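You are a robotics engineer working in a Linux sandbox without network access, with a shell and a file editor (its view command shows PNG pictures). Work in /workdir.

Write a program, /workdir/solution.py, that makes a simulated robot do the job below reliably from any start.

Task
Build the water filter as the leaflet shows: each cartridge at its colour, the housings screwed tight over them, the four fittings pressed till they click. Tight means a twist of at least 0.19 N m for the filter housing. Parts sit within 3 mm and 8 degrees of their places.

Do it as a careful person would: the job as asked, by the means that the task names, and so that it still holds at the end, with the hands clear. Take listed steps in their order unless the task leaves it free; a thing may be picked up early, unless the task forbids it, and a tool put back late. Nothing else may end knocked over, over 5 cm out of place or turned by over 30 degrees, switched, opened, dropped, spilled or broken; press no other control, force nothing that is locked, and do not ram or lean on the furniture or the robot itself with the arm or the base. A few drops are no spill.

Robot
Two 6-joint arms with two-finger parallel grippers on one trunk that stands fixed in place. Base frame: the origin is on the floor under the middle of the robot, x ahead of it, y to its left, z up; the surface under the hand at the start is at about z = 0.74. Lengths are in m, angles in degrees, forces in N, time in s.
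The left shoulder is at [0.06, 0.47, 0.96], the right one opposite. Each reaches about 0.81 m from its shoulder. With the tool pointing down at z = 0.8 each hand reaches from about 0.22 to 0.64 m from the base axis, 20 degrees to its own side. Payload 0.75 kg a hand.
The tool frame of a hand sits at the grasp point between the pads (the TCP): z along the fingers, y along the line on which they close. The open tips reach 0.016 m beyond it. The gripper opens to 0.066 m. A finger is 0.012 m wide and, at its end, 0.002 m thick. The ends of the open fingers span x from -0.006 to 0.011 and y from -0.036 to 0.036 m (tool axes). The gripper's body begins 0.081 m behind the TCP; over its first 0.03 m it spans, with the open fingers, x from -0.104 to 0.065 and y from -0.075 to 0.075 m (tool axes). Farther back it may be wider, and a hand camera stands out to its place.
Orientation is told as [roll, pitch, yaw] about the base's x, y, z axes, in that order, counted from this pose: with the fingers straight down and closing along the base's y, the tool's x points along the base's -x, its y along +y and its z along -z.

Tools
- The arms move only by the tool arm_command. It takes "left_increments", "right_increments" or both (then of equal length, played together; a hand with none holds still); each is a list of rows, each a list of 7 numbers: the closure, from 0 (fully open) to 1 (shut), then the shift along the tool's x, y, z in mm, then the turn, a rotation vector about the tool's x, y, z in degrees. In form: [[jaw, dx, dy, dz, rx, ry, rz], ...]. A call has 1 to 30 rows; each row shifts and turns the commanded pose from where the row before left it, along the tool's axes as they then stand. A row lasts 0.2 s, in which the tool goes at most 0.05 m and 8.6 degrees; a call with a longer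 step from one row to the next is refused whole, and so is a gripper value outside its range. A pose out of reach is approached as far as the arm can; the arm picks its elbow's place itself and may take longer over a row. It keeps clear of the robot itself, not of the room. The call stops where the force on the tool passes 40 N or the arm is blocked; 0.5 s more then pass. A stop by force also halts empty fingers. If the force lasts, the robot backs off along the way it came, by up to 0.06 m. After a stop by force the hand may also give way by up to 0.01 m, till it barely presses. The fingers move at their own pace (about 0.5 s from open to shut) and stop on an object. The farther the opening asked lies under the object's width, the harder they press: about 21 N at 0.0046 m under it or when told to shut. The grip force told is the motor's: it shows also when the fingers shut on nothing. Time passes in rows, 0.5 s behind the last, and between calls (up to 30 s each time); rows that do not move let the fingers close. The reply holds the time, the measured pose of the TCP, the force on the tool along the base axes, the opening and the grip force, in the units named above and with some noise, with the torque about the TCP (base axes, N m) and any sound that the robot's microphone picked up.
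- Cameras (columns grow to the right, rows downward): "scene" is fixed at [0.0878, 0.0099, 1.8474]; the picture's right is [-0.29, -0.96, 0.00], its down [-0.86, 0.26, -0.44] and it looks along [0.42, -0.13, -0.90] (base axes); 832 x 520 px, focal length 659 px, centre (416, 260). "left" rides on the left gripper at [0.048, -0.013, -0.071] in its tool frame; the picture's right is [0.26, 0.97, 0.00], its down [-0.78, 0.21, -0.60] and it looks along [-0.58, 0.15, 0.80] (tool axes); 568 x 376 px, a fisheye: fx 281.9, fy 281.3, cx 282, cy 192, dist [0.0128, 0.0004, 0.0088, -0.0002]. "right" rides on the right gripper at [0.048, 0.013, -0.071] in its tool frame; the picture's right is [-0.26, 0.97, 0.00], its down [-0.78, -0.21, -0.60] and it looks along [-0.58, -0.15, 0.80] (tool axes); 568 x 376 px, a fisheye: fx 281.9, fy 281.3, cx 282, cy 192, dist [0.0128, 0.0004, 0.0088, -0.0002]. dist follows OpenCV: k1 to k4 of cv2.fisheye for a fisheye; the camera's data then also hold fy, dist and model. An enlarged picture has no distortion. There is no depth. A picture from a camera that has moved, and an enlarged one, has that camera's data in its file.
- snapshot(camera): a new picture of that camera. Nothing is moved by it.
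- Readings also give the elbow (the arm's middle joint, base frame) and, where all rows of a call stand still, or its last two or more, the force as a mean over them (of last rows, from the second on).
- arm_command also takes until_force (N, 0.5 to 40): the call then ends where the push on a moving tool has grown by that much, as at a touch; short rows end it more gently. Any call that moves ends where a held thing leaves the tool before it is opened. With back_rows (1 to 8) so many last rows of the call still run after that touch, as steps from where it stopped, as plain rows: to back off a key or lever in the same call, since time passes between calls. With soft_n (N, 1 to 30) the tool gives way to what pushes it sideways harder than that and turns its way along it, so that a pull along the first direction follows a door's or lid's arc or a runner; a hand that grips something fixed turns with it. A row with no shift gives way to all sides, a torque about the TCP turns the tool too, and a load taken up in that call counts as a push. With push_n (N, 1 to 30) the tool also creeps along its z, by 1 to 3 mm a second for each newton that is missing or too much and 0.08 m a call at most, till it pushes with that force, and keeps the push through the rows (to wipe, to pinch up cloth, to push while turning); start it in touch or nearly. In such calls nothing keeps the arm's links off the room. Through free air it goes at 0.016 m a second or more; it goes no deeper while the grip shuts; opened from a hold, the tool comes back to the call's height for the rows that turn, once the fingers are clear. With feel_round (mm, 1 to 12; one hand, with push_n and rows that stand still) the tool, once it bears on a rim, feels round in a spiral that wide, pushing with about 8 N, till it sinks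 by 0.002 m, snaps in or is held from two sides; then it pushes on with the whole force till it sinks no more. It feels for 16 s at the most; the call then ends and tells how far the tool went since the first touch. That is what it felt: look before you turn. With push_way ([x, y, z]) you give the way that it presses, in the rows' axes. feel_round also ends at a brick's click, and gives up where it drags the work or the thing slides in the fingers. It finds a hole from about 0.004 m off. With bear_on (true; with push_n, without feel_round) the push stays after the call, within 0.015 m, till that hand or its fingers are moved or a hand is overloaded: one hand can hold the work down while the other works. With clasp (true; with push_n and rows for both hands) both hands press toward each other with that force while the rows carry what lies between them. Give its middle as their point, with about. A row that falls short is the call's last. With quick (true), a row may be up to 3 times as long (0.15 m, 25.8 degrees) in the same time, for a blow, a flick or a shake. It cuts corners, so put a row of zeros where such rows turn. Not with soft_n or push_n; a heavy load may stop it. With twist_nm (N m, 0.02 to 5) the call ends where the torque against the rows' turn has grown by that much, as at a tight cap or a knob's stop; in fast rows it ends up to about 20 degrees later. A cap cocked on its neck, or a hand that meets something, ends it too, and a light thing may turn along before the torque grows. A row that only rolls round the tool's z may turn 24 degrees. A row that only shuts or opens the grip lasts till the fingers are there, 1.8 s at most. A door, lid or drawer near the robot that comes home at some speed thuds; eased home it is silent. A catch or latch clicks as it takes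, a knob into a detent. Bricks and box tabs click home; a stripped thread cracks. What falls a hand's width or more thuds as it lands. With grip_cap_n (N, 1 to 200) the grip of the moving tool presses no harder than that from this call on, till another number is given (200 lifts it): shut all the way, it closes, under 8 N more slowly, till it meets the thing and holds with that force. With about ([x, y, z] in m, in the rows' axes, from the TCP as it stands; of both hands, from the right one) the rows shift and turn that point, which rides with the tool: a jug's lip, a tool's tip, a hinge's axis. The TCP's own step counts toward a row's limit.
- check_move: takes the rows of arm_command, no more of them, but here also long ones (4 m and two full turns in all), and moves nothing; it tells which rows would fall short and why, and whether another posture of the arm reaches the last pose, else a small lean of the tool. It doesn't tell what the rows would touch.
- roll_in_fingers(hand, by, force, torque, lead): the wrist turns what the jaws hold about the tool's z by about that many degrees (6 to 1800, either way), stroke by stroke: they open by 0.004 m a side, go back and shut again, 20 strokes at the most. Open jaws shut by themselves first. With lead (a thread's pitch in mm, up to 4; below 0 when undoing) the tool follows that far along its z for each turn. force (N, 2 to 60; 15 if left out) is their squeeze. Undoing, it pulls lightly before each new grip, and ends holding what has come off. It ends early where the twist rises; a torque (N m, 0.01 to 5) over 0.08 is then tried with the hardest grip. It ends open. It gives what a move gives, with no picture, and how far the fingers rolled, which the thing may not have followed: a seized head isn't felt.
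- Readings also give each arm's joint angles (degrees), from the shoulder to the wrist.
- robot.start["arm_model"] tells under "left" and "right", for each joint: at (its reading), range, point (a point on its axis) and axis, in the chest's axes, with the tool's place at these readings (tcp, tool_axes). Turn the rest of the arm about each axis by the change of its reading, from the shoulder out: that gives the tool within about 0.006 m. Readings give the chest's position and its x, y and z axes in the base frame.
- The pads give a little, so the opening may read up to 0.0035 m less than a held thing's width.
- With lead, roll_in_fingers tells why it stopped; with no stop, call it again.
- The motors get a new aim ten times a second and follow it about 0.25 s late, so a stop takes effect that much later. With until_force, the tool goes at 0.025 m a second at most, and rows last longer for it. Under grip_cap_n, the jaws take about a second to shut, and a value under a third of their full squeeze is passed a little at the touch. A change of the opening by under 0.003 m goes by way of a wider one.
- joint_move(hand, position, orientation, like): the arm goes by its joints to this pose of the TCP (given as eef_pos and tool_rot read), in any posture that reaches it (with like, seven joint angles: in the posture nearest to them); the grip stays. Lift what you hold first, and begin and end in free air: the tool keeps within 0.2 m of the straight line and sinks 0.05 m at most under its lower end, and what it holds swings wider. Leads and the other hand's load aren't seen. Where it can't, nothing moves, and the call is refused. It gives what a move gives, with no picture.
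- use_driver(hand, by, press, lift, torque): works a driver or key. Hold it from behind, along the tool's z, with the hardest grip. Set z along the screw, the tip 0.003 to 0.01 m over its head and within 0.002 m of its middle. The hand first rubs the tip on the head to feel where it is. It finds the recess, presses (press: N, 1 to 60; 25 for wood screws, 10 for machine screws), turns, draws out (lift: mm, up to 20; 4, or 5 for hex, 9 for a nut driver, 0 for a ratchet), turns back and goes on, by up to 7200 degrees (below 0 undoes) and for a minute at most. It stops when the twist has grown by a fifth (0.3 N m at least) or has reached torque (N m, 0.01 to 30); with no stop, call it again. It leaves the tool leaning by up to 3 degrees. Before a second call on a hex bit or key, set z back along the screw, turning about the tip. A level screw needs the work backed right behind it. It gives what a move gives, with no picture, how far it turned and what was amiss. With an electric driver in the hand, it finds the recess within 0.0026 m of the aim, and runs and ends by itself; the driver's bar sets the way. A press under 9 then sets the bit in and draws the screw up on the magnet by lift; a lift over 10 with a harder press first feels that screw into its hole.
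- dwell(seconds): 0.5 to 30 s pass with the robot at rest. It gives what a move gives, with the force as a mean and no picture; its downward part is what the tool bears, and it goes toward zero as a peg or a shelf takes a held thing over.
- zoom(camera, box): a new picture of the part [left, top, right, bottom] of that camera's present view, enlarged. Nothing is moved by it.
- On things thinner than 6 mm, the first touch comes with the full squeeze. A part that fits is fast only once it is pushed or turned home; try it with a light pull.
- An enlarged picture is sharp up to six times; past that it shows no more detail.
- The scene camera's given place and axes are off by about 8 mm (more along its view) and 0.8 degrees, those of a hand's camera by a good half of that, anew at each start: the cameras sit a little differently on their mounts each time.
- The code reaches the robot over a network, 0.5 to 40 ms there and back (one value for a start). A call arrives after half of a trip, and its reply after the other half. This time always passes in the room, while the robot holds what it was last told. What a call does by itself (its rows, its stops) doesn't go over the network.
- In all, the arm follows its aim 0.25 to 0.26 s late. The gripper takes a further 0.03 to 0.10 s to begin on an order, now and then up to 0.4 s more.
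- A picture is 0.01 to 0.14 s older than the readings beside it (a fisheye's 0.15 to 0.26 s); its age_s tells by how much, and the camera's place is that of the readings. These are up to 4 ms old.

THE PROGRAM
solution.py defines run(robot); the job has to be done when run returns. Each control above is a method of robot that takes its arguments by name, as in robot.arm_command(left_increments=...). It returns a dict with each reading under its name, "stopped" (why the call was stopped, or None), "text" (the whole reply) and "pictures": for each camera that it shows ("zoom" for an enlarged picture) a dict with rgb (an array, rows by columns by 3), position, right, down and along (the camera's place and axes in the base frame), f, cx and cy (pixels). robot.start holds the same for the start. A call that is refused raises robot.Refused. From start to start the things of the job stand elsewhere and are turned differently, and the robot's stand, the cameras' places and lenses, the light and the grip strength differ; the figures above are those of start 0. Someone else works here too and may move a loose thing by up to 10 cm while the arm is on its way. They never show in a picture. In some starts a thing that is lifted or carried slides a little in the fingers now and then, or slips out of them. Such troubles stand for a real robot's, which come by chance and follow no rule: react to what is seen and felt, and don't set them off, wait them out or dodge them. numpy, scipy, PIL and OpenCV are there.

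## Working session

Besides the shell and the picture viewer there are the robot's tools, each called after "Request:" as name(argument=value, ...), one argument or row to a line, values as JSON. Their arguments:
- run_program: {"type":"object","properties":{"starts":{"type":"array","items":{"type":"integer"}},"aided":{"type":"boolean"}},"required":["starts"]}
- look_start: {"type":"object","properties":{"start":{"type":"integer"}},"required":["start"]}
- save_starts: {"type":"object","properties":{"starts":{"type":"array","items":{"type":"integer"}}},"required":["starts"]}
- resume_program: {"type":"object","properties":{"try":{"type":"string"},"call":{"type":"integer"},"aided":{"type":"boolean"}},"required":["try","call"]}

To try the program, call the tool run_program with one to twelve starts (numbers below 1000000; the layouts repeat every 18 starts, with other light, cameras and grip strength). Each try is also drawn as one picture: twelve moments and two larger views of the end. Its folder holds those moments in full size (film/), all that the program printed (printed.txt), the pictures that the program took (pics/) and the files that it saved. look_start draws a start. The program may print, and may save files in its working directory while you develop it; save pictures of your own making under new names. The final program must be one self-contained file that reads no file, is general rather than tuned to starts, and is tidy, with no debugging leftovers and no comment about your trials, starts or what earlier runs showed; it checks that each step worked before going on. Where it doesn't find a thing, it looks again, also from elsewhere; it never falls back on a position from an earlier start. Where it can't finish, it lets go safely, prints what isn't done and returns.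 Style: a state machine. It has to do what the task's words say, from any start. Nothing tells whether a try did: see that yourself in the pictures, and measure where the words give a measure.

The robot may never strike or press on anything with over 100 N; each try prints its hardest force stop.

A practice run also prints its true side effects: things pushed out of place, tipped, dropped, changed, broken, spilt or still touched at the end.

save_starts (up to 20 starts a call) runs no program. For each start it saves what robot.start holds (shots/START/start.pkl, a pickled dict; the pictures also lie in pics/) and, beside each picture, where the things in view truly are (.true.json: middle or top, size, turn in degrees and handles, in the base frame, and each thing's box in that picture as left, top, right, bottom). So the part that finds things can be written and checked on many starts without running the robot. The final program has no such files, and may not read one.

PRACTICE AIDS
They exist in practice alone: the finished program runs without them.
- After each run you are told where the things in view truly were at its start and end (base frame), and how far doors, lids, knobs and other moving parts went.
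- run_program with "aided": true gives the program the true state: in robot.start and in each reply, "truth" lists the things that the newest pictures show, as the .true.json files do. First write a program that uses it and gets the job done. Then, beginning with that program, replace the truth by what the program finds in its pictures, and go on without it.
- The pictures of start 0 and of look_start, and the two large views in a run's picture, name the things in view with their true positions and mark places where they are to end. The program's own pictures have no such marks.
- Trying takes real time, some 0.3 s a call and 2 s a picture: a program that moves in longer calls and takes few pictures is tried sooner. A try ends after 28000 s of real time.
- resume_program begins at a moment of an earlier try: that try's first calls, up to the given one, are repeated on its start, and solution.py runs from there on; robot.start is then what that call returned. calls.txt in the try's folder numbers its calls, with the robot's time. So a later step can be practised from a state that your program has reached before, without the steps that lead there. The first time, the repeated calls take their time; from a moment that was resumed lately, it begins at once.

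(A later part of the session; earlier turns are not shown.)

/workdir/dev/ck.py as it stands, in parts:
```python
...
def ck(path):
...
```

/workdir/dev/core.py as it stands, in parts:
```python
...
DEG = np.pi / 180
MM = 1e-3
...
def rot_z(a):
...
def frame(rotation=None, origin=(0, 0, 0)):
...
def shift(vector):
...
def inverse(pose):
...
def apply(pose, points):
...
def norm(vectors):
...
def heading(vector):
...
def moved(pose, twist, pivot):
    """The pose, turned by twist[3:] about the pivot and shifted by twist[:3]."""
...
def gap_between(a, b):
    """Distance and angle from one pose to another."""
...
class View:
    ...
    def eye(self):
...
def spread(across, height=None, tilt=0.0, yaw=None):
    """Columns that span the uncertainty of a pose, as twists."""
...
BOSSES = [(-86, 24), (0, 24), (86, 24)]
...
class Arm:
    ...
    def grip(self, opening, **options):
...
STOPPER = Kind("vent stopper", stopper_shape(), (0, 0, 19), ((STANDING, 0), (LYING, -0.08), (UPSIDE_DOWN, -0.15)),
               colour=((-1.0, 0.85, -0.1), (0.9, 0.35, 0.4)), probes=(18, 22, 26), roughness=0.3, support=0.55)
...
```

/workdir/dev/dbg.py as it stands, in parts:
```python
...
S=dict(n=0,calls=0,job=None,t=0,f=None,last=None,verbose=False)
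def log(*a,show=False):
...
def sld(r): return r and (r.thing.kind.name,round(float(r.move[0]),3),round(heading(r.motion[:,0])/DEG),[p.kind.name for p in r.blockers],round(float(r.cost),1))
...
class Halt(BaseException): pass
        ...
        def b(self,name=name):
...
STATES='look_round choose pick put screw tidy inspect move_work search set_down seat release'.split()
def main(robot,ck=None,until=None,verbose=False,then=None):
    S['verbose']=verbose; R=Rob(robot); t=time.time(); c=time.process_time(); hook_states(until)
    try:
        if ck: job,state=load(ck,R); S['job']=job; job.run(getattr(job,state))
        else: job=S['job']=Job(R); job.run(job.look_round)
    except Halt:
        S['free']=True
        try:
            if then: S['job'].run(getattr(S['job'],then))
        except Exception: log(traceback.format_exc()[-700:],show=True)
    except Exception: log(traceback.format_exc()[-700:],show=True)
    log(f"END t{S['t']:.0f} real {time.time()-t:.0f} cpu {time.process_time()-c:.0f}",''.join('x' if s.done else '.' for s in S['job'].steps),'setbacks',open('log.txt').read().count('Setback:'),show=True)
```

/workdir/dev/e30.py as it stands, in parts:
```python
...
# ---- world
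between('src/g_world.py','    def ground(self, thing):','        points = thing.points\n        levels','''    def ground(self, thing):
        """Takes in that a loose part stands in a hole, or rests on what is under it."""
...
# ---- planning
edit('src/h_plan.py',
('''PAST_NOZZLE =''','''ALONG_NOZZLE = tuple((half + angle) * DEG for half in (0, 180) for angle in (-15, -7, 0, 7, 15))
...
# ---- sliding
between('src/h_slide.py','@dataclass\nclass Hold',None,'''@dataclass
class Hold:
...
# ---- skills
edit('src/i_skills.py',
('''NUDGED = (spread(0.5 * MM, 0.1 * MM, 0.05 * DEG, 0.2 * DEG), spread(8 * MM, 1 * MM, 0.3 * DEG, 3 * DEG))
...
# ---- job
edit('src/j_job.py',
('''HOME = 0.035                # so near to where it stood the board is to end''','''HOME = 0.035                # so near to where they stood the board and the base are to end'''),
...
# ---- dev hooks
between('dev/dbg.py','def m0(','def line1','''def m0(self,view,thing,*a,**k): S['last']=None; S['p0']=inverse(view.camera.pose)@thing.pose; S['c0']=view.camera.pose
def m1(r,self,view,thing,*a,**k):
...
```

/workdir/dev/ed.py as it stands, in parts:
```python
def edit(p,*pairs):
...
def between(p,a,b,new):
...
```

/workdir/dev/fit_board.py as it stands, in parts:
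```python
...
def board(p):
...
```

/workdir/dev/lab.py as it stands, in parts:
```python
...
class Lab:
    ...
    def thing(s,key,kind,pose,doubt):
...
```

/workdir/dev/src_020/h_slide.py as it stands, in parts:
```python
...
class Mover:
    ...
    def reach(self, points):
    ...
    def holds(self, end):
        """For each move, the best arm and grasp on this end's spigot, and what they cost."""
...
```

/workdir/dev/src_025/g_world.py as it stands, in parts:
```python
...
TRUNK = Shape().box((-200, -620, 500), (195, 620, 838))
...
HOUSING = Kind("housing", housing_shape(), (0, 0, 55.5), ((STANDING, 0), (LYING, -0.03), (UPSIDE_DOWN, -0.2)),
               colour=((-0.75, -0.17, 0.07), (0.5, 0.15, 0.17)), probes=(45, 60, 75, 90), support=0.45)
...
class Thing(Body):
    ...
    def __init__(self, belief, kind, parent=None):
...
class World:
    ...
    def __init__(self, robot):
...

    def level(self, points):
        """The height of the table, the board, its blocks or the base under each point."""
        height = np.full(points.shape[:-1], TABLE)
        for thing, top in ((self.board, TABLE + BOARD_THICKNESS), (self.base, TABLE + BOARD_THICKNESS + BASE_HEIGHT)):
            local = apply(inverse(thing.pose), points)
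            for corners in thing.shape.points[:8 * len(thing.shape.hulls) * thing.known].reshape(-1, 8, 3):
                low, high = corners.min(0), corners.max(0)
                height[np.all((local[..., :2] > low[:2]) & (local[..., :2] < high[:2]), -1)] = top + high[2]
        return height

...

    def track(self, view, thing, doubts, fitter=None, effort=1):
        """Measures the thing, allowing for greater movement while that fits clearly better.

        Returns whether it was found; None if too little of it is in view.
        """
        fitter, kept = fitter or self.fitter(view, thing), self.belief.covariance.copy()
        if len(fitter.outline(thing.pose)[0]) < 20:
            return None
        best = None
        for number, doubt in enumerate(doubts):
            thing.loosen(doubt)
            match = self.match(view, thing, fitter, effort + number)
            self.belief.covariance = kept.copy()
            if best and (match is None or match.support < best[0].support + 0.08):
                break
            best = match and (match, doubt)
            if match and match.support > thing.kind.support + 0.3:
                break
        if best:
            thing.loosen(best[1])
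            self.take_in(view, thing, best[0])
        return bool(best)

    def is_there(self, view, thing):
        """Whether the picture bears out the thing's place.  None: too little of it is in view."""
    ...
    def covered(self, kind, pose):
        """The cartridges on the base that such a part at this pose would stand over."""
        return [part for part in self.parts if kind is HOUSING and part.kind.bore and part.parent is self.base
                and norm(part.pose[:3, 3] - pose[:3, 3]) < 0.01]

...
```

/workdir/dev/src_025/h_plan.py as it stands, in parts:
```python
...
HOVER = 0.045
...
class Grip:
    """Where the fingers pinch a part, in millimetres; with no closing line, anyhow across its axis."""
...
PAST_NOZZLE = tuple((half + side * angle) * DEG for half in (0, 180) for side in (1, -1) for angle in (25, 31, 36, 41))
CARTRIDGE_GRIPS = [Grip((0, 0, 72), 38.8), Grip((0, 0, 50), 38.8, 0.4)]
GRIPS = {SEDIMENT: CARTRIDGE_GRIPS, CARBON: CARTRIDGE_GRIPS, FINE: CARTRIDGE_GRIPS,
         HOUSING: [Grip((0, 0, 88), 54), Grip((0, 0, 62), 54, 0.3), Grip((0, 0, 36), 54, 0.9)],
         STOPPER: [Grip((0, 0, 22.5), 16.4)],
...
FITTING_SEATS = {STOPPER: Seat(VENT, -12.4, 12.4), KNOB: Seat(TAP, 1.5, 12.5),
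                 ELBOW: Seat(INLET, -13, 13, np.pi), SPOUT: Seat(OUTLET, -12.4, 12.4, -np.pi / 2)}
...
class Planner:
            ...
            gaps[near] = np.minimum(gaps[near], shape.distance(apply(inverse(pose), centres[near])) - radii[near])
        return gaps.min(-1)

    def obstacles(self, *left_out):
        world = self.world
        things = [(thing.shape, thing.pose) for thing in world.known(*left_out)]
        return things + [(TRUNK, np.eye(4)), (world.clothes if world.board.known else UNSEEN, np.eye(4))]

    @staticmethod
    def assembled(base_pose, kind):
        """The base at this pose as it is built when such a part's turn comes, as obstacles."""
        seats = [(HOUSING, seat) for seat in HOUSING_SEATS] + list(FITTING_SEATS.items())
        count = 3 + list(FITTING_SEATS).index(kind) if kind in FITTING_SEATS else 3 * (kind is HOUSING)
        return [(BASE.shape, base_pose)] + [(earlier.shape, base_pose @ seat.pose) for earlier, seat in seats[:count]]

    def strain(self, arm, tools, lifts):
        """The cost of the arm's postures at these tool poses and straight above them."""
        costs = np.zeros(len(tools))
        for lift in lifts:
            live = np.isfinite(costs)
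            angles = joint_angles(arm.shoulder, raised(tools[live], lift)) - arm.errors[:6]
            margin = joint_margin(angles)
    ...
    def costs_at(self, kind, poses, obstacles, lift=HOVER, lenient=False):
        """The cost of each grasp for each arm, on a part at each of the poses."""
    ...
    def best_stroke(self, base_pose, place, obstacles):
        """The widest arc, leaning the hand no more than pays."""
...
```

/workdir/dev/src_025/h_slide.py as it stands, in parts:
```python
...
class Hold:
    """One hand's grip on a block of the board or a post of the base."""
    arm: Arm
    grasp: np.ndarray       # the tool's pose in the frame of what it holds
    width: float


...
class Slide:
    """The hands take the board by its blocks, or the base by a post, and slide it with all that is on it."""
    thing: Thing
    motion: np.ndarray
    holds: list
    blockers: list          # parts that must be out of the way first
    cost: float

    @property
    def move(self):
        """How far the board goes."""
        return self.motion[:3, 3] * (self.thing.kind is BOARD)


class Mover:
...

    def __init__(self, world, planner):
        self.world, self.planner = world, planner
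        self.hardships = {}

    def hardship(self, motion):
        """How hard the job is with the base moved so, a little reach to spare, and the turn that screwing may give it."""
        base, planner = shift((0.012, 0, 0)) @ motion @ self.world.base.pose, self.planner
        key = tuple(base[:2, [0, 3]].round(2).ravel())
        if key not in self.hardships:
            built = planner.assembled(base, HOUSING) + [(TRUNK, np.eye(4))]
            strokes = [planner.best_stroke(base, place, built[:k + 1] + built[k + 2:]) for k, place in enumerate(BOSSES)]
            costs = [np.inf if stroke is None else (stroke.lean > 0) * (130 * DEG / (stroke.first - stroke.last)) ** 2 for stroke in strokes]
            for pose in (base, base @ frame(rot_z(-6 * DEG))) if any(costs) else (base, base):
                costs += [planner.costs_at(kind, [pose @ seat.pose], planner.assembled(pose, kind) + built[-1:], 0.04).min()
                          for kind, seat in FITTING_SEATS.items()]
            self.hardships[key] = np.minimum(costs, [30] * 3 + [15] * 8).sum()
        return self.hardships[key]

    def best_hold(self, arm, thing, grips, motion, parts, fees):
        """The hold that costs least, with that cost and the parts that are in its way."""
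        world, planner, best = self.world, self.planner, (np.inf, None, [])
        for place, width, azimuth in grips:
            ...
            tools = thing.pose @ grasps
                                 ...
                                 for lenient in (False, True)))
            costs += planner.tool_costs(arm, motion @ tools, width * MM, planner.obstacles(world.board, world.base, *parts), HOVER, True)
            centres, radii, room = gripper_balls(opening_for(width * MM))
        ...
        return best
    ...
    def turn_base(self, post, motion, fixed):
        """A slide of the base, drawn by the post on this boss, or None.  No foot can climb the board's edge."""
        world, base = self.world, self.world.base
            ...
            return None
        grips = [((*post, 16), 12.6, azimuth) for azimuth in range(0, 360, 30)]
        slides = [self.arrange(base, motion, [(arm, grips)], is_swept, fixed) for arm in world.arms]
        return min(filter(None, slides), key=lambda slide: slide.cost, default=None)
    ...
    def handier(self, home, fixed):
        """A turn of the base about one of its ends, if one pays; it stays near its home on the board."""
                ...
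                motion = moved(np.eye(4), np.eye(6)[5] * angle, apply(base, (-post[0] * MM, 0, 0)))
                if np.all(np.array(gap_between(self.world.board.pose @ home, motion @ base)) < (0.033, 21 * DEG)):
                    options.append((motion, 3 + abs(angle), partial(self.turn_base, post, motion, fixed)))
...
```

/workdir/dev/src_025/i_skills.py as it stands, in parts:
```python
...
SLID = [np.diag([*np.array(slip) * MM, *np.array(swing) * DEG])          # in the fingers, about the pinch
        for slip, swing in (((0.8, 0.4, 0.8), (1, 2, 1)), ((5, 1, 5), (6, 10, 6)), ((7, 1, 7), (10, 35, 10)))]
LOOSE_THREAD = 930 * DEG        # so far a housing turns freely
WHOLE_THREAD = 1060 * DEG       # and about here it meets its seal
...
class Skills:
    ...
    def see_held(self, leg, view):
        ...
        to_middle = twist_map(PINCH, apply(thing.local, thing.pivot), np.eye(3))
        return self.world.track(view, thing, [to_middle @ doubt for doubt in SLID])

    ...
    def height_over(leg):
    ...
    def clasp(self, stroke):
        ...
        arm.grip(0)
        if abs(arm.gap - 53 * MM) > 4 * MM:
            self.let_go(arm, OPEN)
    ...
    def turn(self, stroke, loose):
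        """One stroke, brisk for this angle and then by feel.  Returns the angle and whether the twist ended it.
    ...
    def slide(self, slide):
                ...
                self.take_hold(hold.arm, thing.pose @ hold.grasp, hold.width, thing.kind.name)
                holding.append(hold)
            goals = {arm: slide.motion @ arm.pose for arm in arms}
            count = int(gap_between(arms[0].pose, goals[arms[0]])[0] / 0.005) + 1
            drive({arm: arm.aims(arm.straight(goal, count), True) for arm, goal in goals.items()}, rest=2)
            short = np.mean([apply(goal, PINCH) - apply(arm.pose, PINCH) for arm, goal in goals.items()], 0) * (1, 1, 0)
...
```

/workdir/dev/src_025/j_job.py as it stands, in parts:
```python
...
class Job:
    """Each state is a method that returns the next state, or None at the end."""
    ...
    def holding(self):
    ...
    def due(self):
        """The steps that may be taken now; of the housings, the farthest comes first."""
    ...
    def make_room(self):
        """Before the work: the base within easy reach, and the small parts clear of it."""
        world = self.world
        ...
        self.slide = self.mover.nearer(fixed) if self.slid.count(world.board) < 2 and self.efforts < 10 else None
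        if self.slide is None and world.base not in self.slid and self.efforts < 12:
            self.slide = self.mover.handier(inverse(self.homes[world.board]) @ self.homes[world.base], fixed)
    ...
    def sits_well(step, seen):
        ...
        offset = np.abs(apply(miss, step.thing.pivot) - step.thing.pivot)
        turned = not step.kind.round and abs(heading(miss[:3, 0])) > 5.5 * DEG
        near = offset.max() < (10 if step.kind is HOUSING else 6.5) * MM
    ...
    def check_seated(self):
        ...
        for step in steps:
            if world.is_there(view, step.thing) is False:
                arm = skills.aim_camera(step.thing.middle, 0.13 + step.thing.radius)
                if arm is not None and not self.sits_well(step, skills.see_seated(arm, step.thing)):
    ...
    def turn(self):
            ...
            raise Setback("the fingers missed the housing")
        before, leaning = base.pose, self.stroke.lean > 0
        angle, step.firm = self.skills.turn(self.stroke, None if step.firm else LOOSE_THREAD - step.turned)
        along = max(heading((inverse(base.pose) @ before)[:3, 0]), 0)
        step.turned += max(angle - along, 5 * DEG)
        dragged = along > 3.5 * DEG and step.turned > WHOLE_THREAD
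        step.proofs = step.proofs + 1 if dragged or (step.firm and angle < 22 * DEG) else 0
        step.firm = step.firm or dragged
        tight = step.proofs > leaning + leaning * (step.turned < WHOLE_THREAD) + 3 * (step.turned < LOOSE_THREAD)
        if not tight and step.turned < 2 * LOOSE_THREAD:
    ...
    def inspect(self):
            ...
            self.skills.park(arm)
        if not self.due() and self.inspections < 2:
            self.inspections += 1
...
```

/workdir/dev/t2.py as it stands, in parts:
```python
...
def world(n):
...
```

```bash
cd /workdir/dev
python3 - <<'E'
from ed import *
edit('src/g_world.py',
("""    def track(self, view, thing, doubts, fitter=None, effort=1):
        \"\"\"Measures the thing, allowing for greater movement while that fits clearly better.
""","""    def track(self, view, thing, doubts, fitter=None, effort=1, gain=0.08):
        \"\"\"Measures the thing, allowing for greater movement while that adds so much to the support.
"""),
("match.support < best[0].support + 0.08","match.support < best[0].support + gain"))
edit('src/i_skills.py',
("return self.world.track(view, thing, [to_middle @ doubt for doubt in SLID])",
 "return self.world.track(view, thing, [to_middle @ doubt for doubt in SLID], gain=0.08 if thing.kind.round else 0.025)"),
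("""    @staticmethod
    def press(leg):
        \"\"\"Presses straight down till it clicks.\"\"\"
        for force in (6, 11, 17, 24, 32):
            if not leg.arm.clicked:
""","""    def press(self, leg):
        \"\"\"Presses straight down till it clicks, or the fingers slide down it.\"\"\"
        for force in (6, 11, 17, 24):
            if not leg.arm.clicked and (force < 17 or self.height_over(leg) > -4 * MM):
"""),
("""                holding.append(hold)
""","""                holding.append(hold)
                if hold.width == HOUSING_WIDTH * MM:
                    hold.arm.grip(hold.width + 4 * MM)      # with play, so that the housing isn't turned
"""),
("if abs(arm.gap - 53 * MM) > 4 * MM:","if abs(arm.gap / MM + 1 - HOUSING_WIDTH) > 4:"))
edit('src/h_plan.py',
("HOUSING: [Grip((0, 0, 88), 54), Grip((0, 0, 62), 54, 0.3), Grip((0, 0, 36), 54, 0.9)],",
 "HOUSING: [Grip((0, 0, height), HOUSING_WIDTH, cost) for height, cost in ((88, 0.0), (62, 0.3), (36, 0.9))],"),
("CARTRIDGE_GRIPS = [","HOUSING_WIDTH = 54\nCARTRIDGE_GRIPS = ["))
between('src/h_slide.py',"    def __init__(self, world, planner):","    def best_hold(",'''    def __init__(self, world, planner):
        self.world, self.planner = world, planner
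        self.hardships = {}

    def hardship(self, motion):
        """How hard the rest of the job is with the base moved so, allowing for the drift that screwing may give it."""
        planner, seated = self.planner, [part.kind for part in self.world.seated()]
        screwing = seated.count(HOUSING) < len(BOSSES)
        base = shift((0.012 if screwing else 0.004, 0, 0)) @ motion @ self.world.base.pose
        key = (len(seated), *base[:2, [0, 3]].round(2).ravel())
        if key not in self.hardships:
            built = planner.assembled(base, HOUSING) + [(TRUNK, np.eye(4))]
            strokes = [planner.best_stroke(base, place, built[:k + 1] + built[k + 2:]) for k, place in enumerate(BOSSES) if screwing]
            costs = [30 if stroke is None else min((stroke.lean > 0) * (130 * DEG / (stroke.first - stroke.last)) ** 2, 30) for stroke in strokes]
            for pose in (base, base @ frame(rot_z(-6 * DEG))) if any(costs) else (base, base):
                costs += [planner.costs_at(kind, [pose @ seat.pose], planner.assembled(pose, kind) + built[-1:], 0.04).min(initial=15)
                          for kind, seat in FITTING_SEATS.items() if kind not in seated]
            self.hardships[key] = sum(costs)
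        return self.hardships[key]

''')
edit('src/h_slide.py',
("planner.obstacles(world.board, world.base, *parts), HOVER, True)","planner.obstacles(world.board, world.base, *world.parts), HOVER, True)"),
("""drawn by the post on this boss, or None.""","""drawn by the post or the housing on this boss, or None."""),
("""        grips = [((*post, 16), 12.6, azimuth) for azimuth in range(0, 360, 30)]
""","""        if any(part.kind is HOUSING and norm(part.local[:2, 3] / MM - post) < 10 for part in world.seated()):
            grips = [((*post, 85), HOUSING_WIDTH, half + azimuth) for half in (0, 180) for azimuth in (0, 15, -15, 30, -30)]
        else:
            grips = [((*post, 16), 12.6, azimuth) for azimuth in range(0, 360, 30)]
"""),
("< (0.033, 21 * DEG)):","< (0.04 if self.world.seated() else 0.033, 21 * DEG)):"),
("or the base by a post, and slide","or the base by a post or a housing, and slide"),
("on a block of the board or a post of the base.","on the board or the base."))
edit('src/g_world.py',
("""    def level(self, points):""","""    def seated(self):
        return [part for part in self.parts if part.parent is self.base]

    def level(self, points):"""),
("""        return [part for part in self.parts if kind is HOUSING and part.kind.bore and part.parent is self.base
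                and norm(part.pose[:3, 3] - pose[:3, 3]) < 0.01]""",
"""        return [part for part in self.seated() if kind is HOUSING and part.kind.bore and norm(part.pose[:3, 3] - pose[:3, 3]) < 0.01]"""))
edit('src/j_job.py',
("if self.slide is None and world.base not in self.slid and self.efforts < 12:","if self.slide is None and self.slid.count(world.base) < (3 if world.seated() else 1) and self.efforts < 12:"),
('"""Before the work: the base within easy reach, and the small parts clear of it."""','"""Before the work, and when it is stuck: the base within easy reach, and the small parts clear of it."""'),
("> 5.5 * DEG","> 4.5 * DEG"),
("""            if world.is_there(view, step.thing) is False:
                arm = skills""","""            if not step.kind.round:
                world.track(view, step.thing, [spread(0.5 * MM, tilt=1 * DEG, yaw=4 * DEG)], effort=2)
            if not self.sits_well(step, world.is_there(view, step.thing)):
                arm = skills"""),
("""        dragged = along > 3.5 * DEG and step.turned > WHOLE_THREAD
        step.proofs = step.proofs + 1 if dragged or (step.firm and angle < 22 * DEG) else 0
        step.firm = step.firm or dragged
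""","""        dragged = along > (2.2 if firm else 3.5) * DEG and step.turned > WHOLE_THREAD
        step.proofs = step.proofs + 1 + (firm and dragged) if dragged or (step.firm and angle < 22 * DEG) else 0
        step.firm = step.firm or dragged
"""),
("before, leaning = base.pose, self.stroke.lean > 0\n        angle, step.firm = self.skills.turn(self.stroke, None if step.firm else LOOSE_THREAD - step.turned)",
 "before, leaning, firm = base.pose, self.stroke.lean > 0, step.firm\n        angle, step.firm = self.skills.turn(self.stroke, None if firm else LOOSE_THREAD - step.turned)"),
("self.inspections < 2:","self.inspections < 3:"))
E
cd ..; python3 build.py; cat > /workdir/dev/t44.py <<'E'
from ck import *
import builtins,time
p=builtins.print
job,W,P=ck(sys.argv[1]); M=job.mover; M.hardships={}
t=time.time(); p('now',M.hardship(np.eye(4)))
home=inverse(job.homes[W.board])@job.homes[W.base]
for post in BOSSES[::2]:
  for a in (10,-10,18):
    mo=moved(np.eye(4),np.eye(6)[5]*a*DEG,apply(W.base.pose,(-post[0]*MM,0,0))); s=M.turn_base(post,mo,[])
    p(post,a,round(M.hardship(mo),1),np.round(gap_between(W.board.pose@home,mo@W.base.pose),3),s and (round(s.cost,1),s.holds[0].arm.side,s.blockers,(W.base.pose@s.holds[0].grasp)[:3,2]))
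s=M.handier(home,[]); p(dbg.sld(s),time.time()-t)
E
cd /tmp; timeout 400 python3 /workdir/dev/t44.py 025_start99/ck595.pkl
```

```text
now 30.627337864206847
(-86, 24) 10 5.3 [0.036 0.074] (np.float64(2.5), 'right', [], array([ 0.451,  0.172, -0.876]))
(-86, 24) -10 30.6 [0.019 0.276] (np.float64(2.5), 'right', [], array([ 0.451,  0.172, -0.876]))
(-86, 24) 18 4.4 [0.045 0.213] (np.float64(5.5), 'right', [], array([ 0.479,  0.045, -0.877]))
(86, 24) 10 30.7 [0.022 0.074] (np.float64(2.4), 'right', [], array([-0.022,  0.003, -1.   ]))
(86, 24) -10 30.7 [0.037 0.276] (np.float64(2.5), 'right', [], array([ 0.222,  0.091, -0.971]))
(86, 24) 18 7.5 [0.027 0.213] (np.float64(2.4), 'right', [], array([-0.022,  0.003, -1.   ]))
('filter base', -0.0, 10, [], 2.5) 6.11389946937561
```

```bash
cd /workdir; grep -n "support" src/c_vision.py; sed -n '/    def turn(self)/,/return self.choose/p' src/j_job.py; cd dev; python3 - <<'E'
from ed import *
edit('dev/dbg.py',("def main(robot,ck=None,until=None,verbose=False,then=None):\n","""def force_fork():
    f=Job.plan
    def plan(self):
        W=self.world; due=self.due()
        if due and due[0].kind is STOPPER and not S.get('forked') and W.base.pose[2,2]<np.cos(0.6*DEG) and (W.base in self.slid or W.base.pose[0,0]<-.9) and self.slid:
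            S['forked']=True; post=max(BOSSES[::2],key=lambda b:apply(W.base.pose,(b[0]*MM,0,0))[0])
            mo=moved(np.eye(4),np.eye(6)[5]*8*DEG,apply(W.base.pose,(-post[0]*MM,0,0))); self.slide=self.mover.turn_base(post,mo,W.parts)
            log('  FORK',sld(self.slide),W.base.pose[:2,3]/MM,heading(W.base.pose[:,0])/DEG,'to',(mo@W.base.pose)[:2,3]/MM)
            if self.slide: return self.move_work
        return f(self)
    Job.plan=plan
def main(robot,ck=None,until=None,verbose=False,then=None):
"""))
E
cat ed.py | head -20
```

```text
84:    support: float      # share of the visible edge points that lie on an edge of the picture
91:        return self.support - 0.003 * self.strain ** 2
243:        support = np.mean(clear * np.exp(-0.5 * ((offset - rates @ change) / (2 * noise)) ** 2))
246:        return Match(pose, support, len(points), np.hypot(norm(step), change[-1]), information)
    def turn(self):
        """One stroke.  The housing is tight once fresh grips can hardly turn it, or turn the base along."""
        step, base = self.step, self.world.base
        if not self.skills.clasp(self.stroke):
            if not step.turned:
                step.undo()
            raise Setback("the fingers missed the housing")
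        before, leaning, firm = base.pose, self.stroke.lean > 0, step.firm
        angle, step.firm = self.skills.turn(self.stroke, None if firm else LOOSE_THREAD - step.turned)
        along = max(heading((inverse(base.pose) @ before)[:3, 0]), 0)
        step.turned += max(angle - along, 5 * DEG)
        dragged = along > (2.2 if firm else 3.5) * DEG and step.turned > WHOLE_THREAD
        step.proofs = step.proofs + 1 + (firm and dragged) if dragged or (step.firm and angle < 22 * DEG) else 0
        step.firm = step.firm or dragged
        tight = step.proofs > leaning + leaning * (step.turned < WHOLE_THREAD) + 3 * (step.turned < LOOSE_THREAD)
        if not tight and step.turned < 2 * LOOSE_THREAD:
            return self.turn
        self.skills.let_go(self.stroke.arm, OPEN)
        if not tight:
            step.undo()
            self.efforts += 3
            raise Setback("a housing does not get tight")
        step.thing.local = raised(step.seat.pose, -5.8 * MM)
        step.done, self.efforts = True, 0
        return self.choose
def edit(p,*pairs):
    p='/workdir/'+p; s=open(p).read()
    for a,b in pairs:
        assert s.count(a)==1,(p,a,s.count(a))
        s=s.replace(a,b)
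    open(p,'w').write(s)
def between(p,a,b,new):
    p='/workdir/'+p; s=open(p).read(); i=s.index(a); j=s.index(b,i) if b else len(s)
    open(p,'w').write(s[:i]+new+s[j:])
```

```bash
cd /workdir/dev; (timeout 400 python3 plan.py 9 3 > /tmp/r1.txt 2>&1 &); timeout 400 python3 plan.py 6 13 2>&1 | cut -c1-330; sleep 20; cut -c1-330 /tmp/r1.txt
```

```text
6 53s clear-el:l20>12h SLIDE(-3.0,0;2.7;42>23) SWING(-0.0,18;2.1;23>8) H8.4 37s ca:r51>51(0.7) ca:r34>33(0.2) ca:r24>23(0.0) ho:r34>33(0.2) [r38/105] ho:r12>11(0.0) [r0/315] ho:r25>25t(3.7),r32>58 [r0/320] st:l43>43(0.7) kn:r12>12(0.1) el:l56>56(1.5) sp:r40>58h(4.4),l51>51
13 55s SLIDE(-8.5,0;2.8;63>7) H6.6 12s ca:l12>13(0.0) ca:l33>35(0.3) ca:r35>34(0.2) ho:r24>24(0.1) [r38/145] ho:r12>12(0.0) [r0/320] ho:r0>1(0.0) [r0/320] st:l24>25(0.2) kn:r0>0t(2.3),l12>12 el:l5>2t(8.5),l34>56h,l43>44 sp:l7>6t(9.3),l53>43h,l51>51
9 55s SLIDE(-9.9,0;3.7;95>21) SWING(-0.0,10;2.1;21>8) H8.0 19s ca:r34>33(0.2) ca:r43>43(0.3) ca:r26>23(0.0) ho:r34>33(0.2) [r38/120] ho:r12>11(0.0) [r0/320] ho:r0>1(0.0) [r0/320] st:l43>43(0.5) kn:r34>34(0.3) el:r13>14t(8.5),l42>48h,l51>51 sp:r13>19t(5.7),l53>43h,l51>51
3 68s clear-ho:r0>0t clear-st:l12>12h clear-el:r8>24t SLIDE(-11.0,0;3.8;64>18) SWING(0.0,-10;2.2;18>6) H5.7 50s ca:l51>51(0.5) ca:l34>34(0.2) ca:l11>12(0.0) ho:NONE [r38/115] ho:r24>24(0.2) [r38/130] ho:r24>24(0.0) [l0/320] st:r24>24(0.1) kn:r12>12(0.1) el:r42>48h(3.0),r34>34 sp:r41>58h(6.3),r24>24
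```

```bash
cd /workdir; cat solution.py | head; grep -n "is False\|is not False\|is True\|is not True" src/*.py dev/dbg.py; wc -l src/*.py
```

```text
import sys; sys.path.insert(0,'/workdir/dev'); import dbg
def run(robot): dbg.main(robot)
src/g_world.py:246:            if self.is_there(view, thing) is False and self.is_there(self.close_up(thing.points), thing) is False:
src/i_skills.py:85:        if seen is False:
src/i_skills.py:104:        if world.track(view, thing, [0.4 * doubts[0], doubts[1]]) is False:
src/j_job.py:272:        return seen is not False and near and miss[2, 2] > np.cos(8 * DEG) and not turned
dev/dbg.py:64:wrap_(World,'is_there',after=lambda r,s,v,th: r is False and log('    not there',th.kind.name,round(S['last'][1].support,2),S['last'][1].count))
   137 src/a_geometry.py
   131 src/b_shape.py
   253 src/c_vision.py
   121 src/d_parts.py
    94 src/e_belief.py
   285 src/f_arm.py
   422 src/g_world.py
   483 src/h_plan.py
   154 src/h_slide.py
   406 src/i_skills.py
   370 src/j_job.py
  2856 total
```

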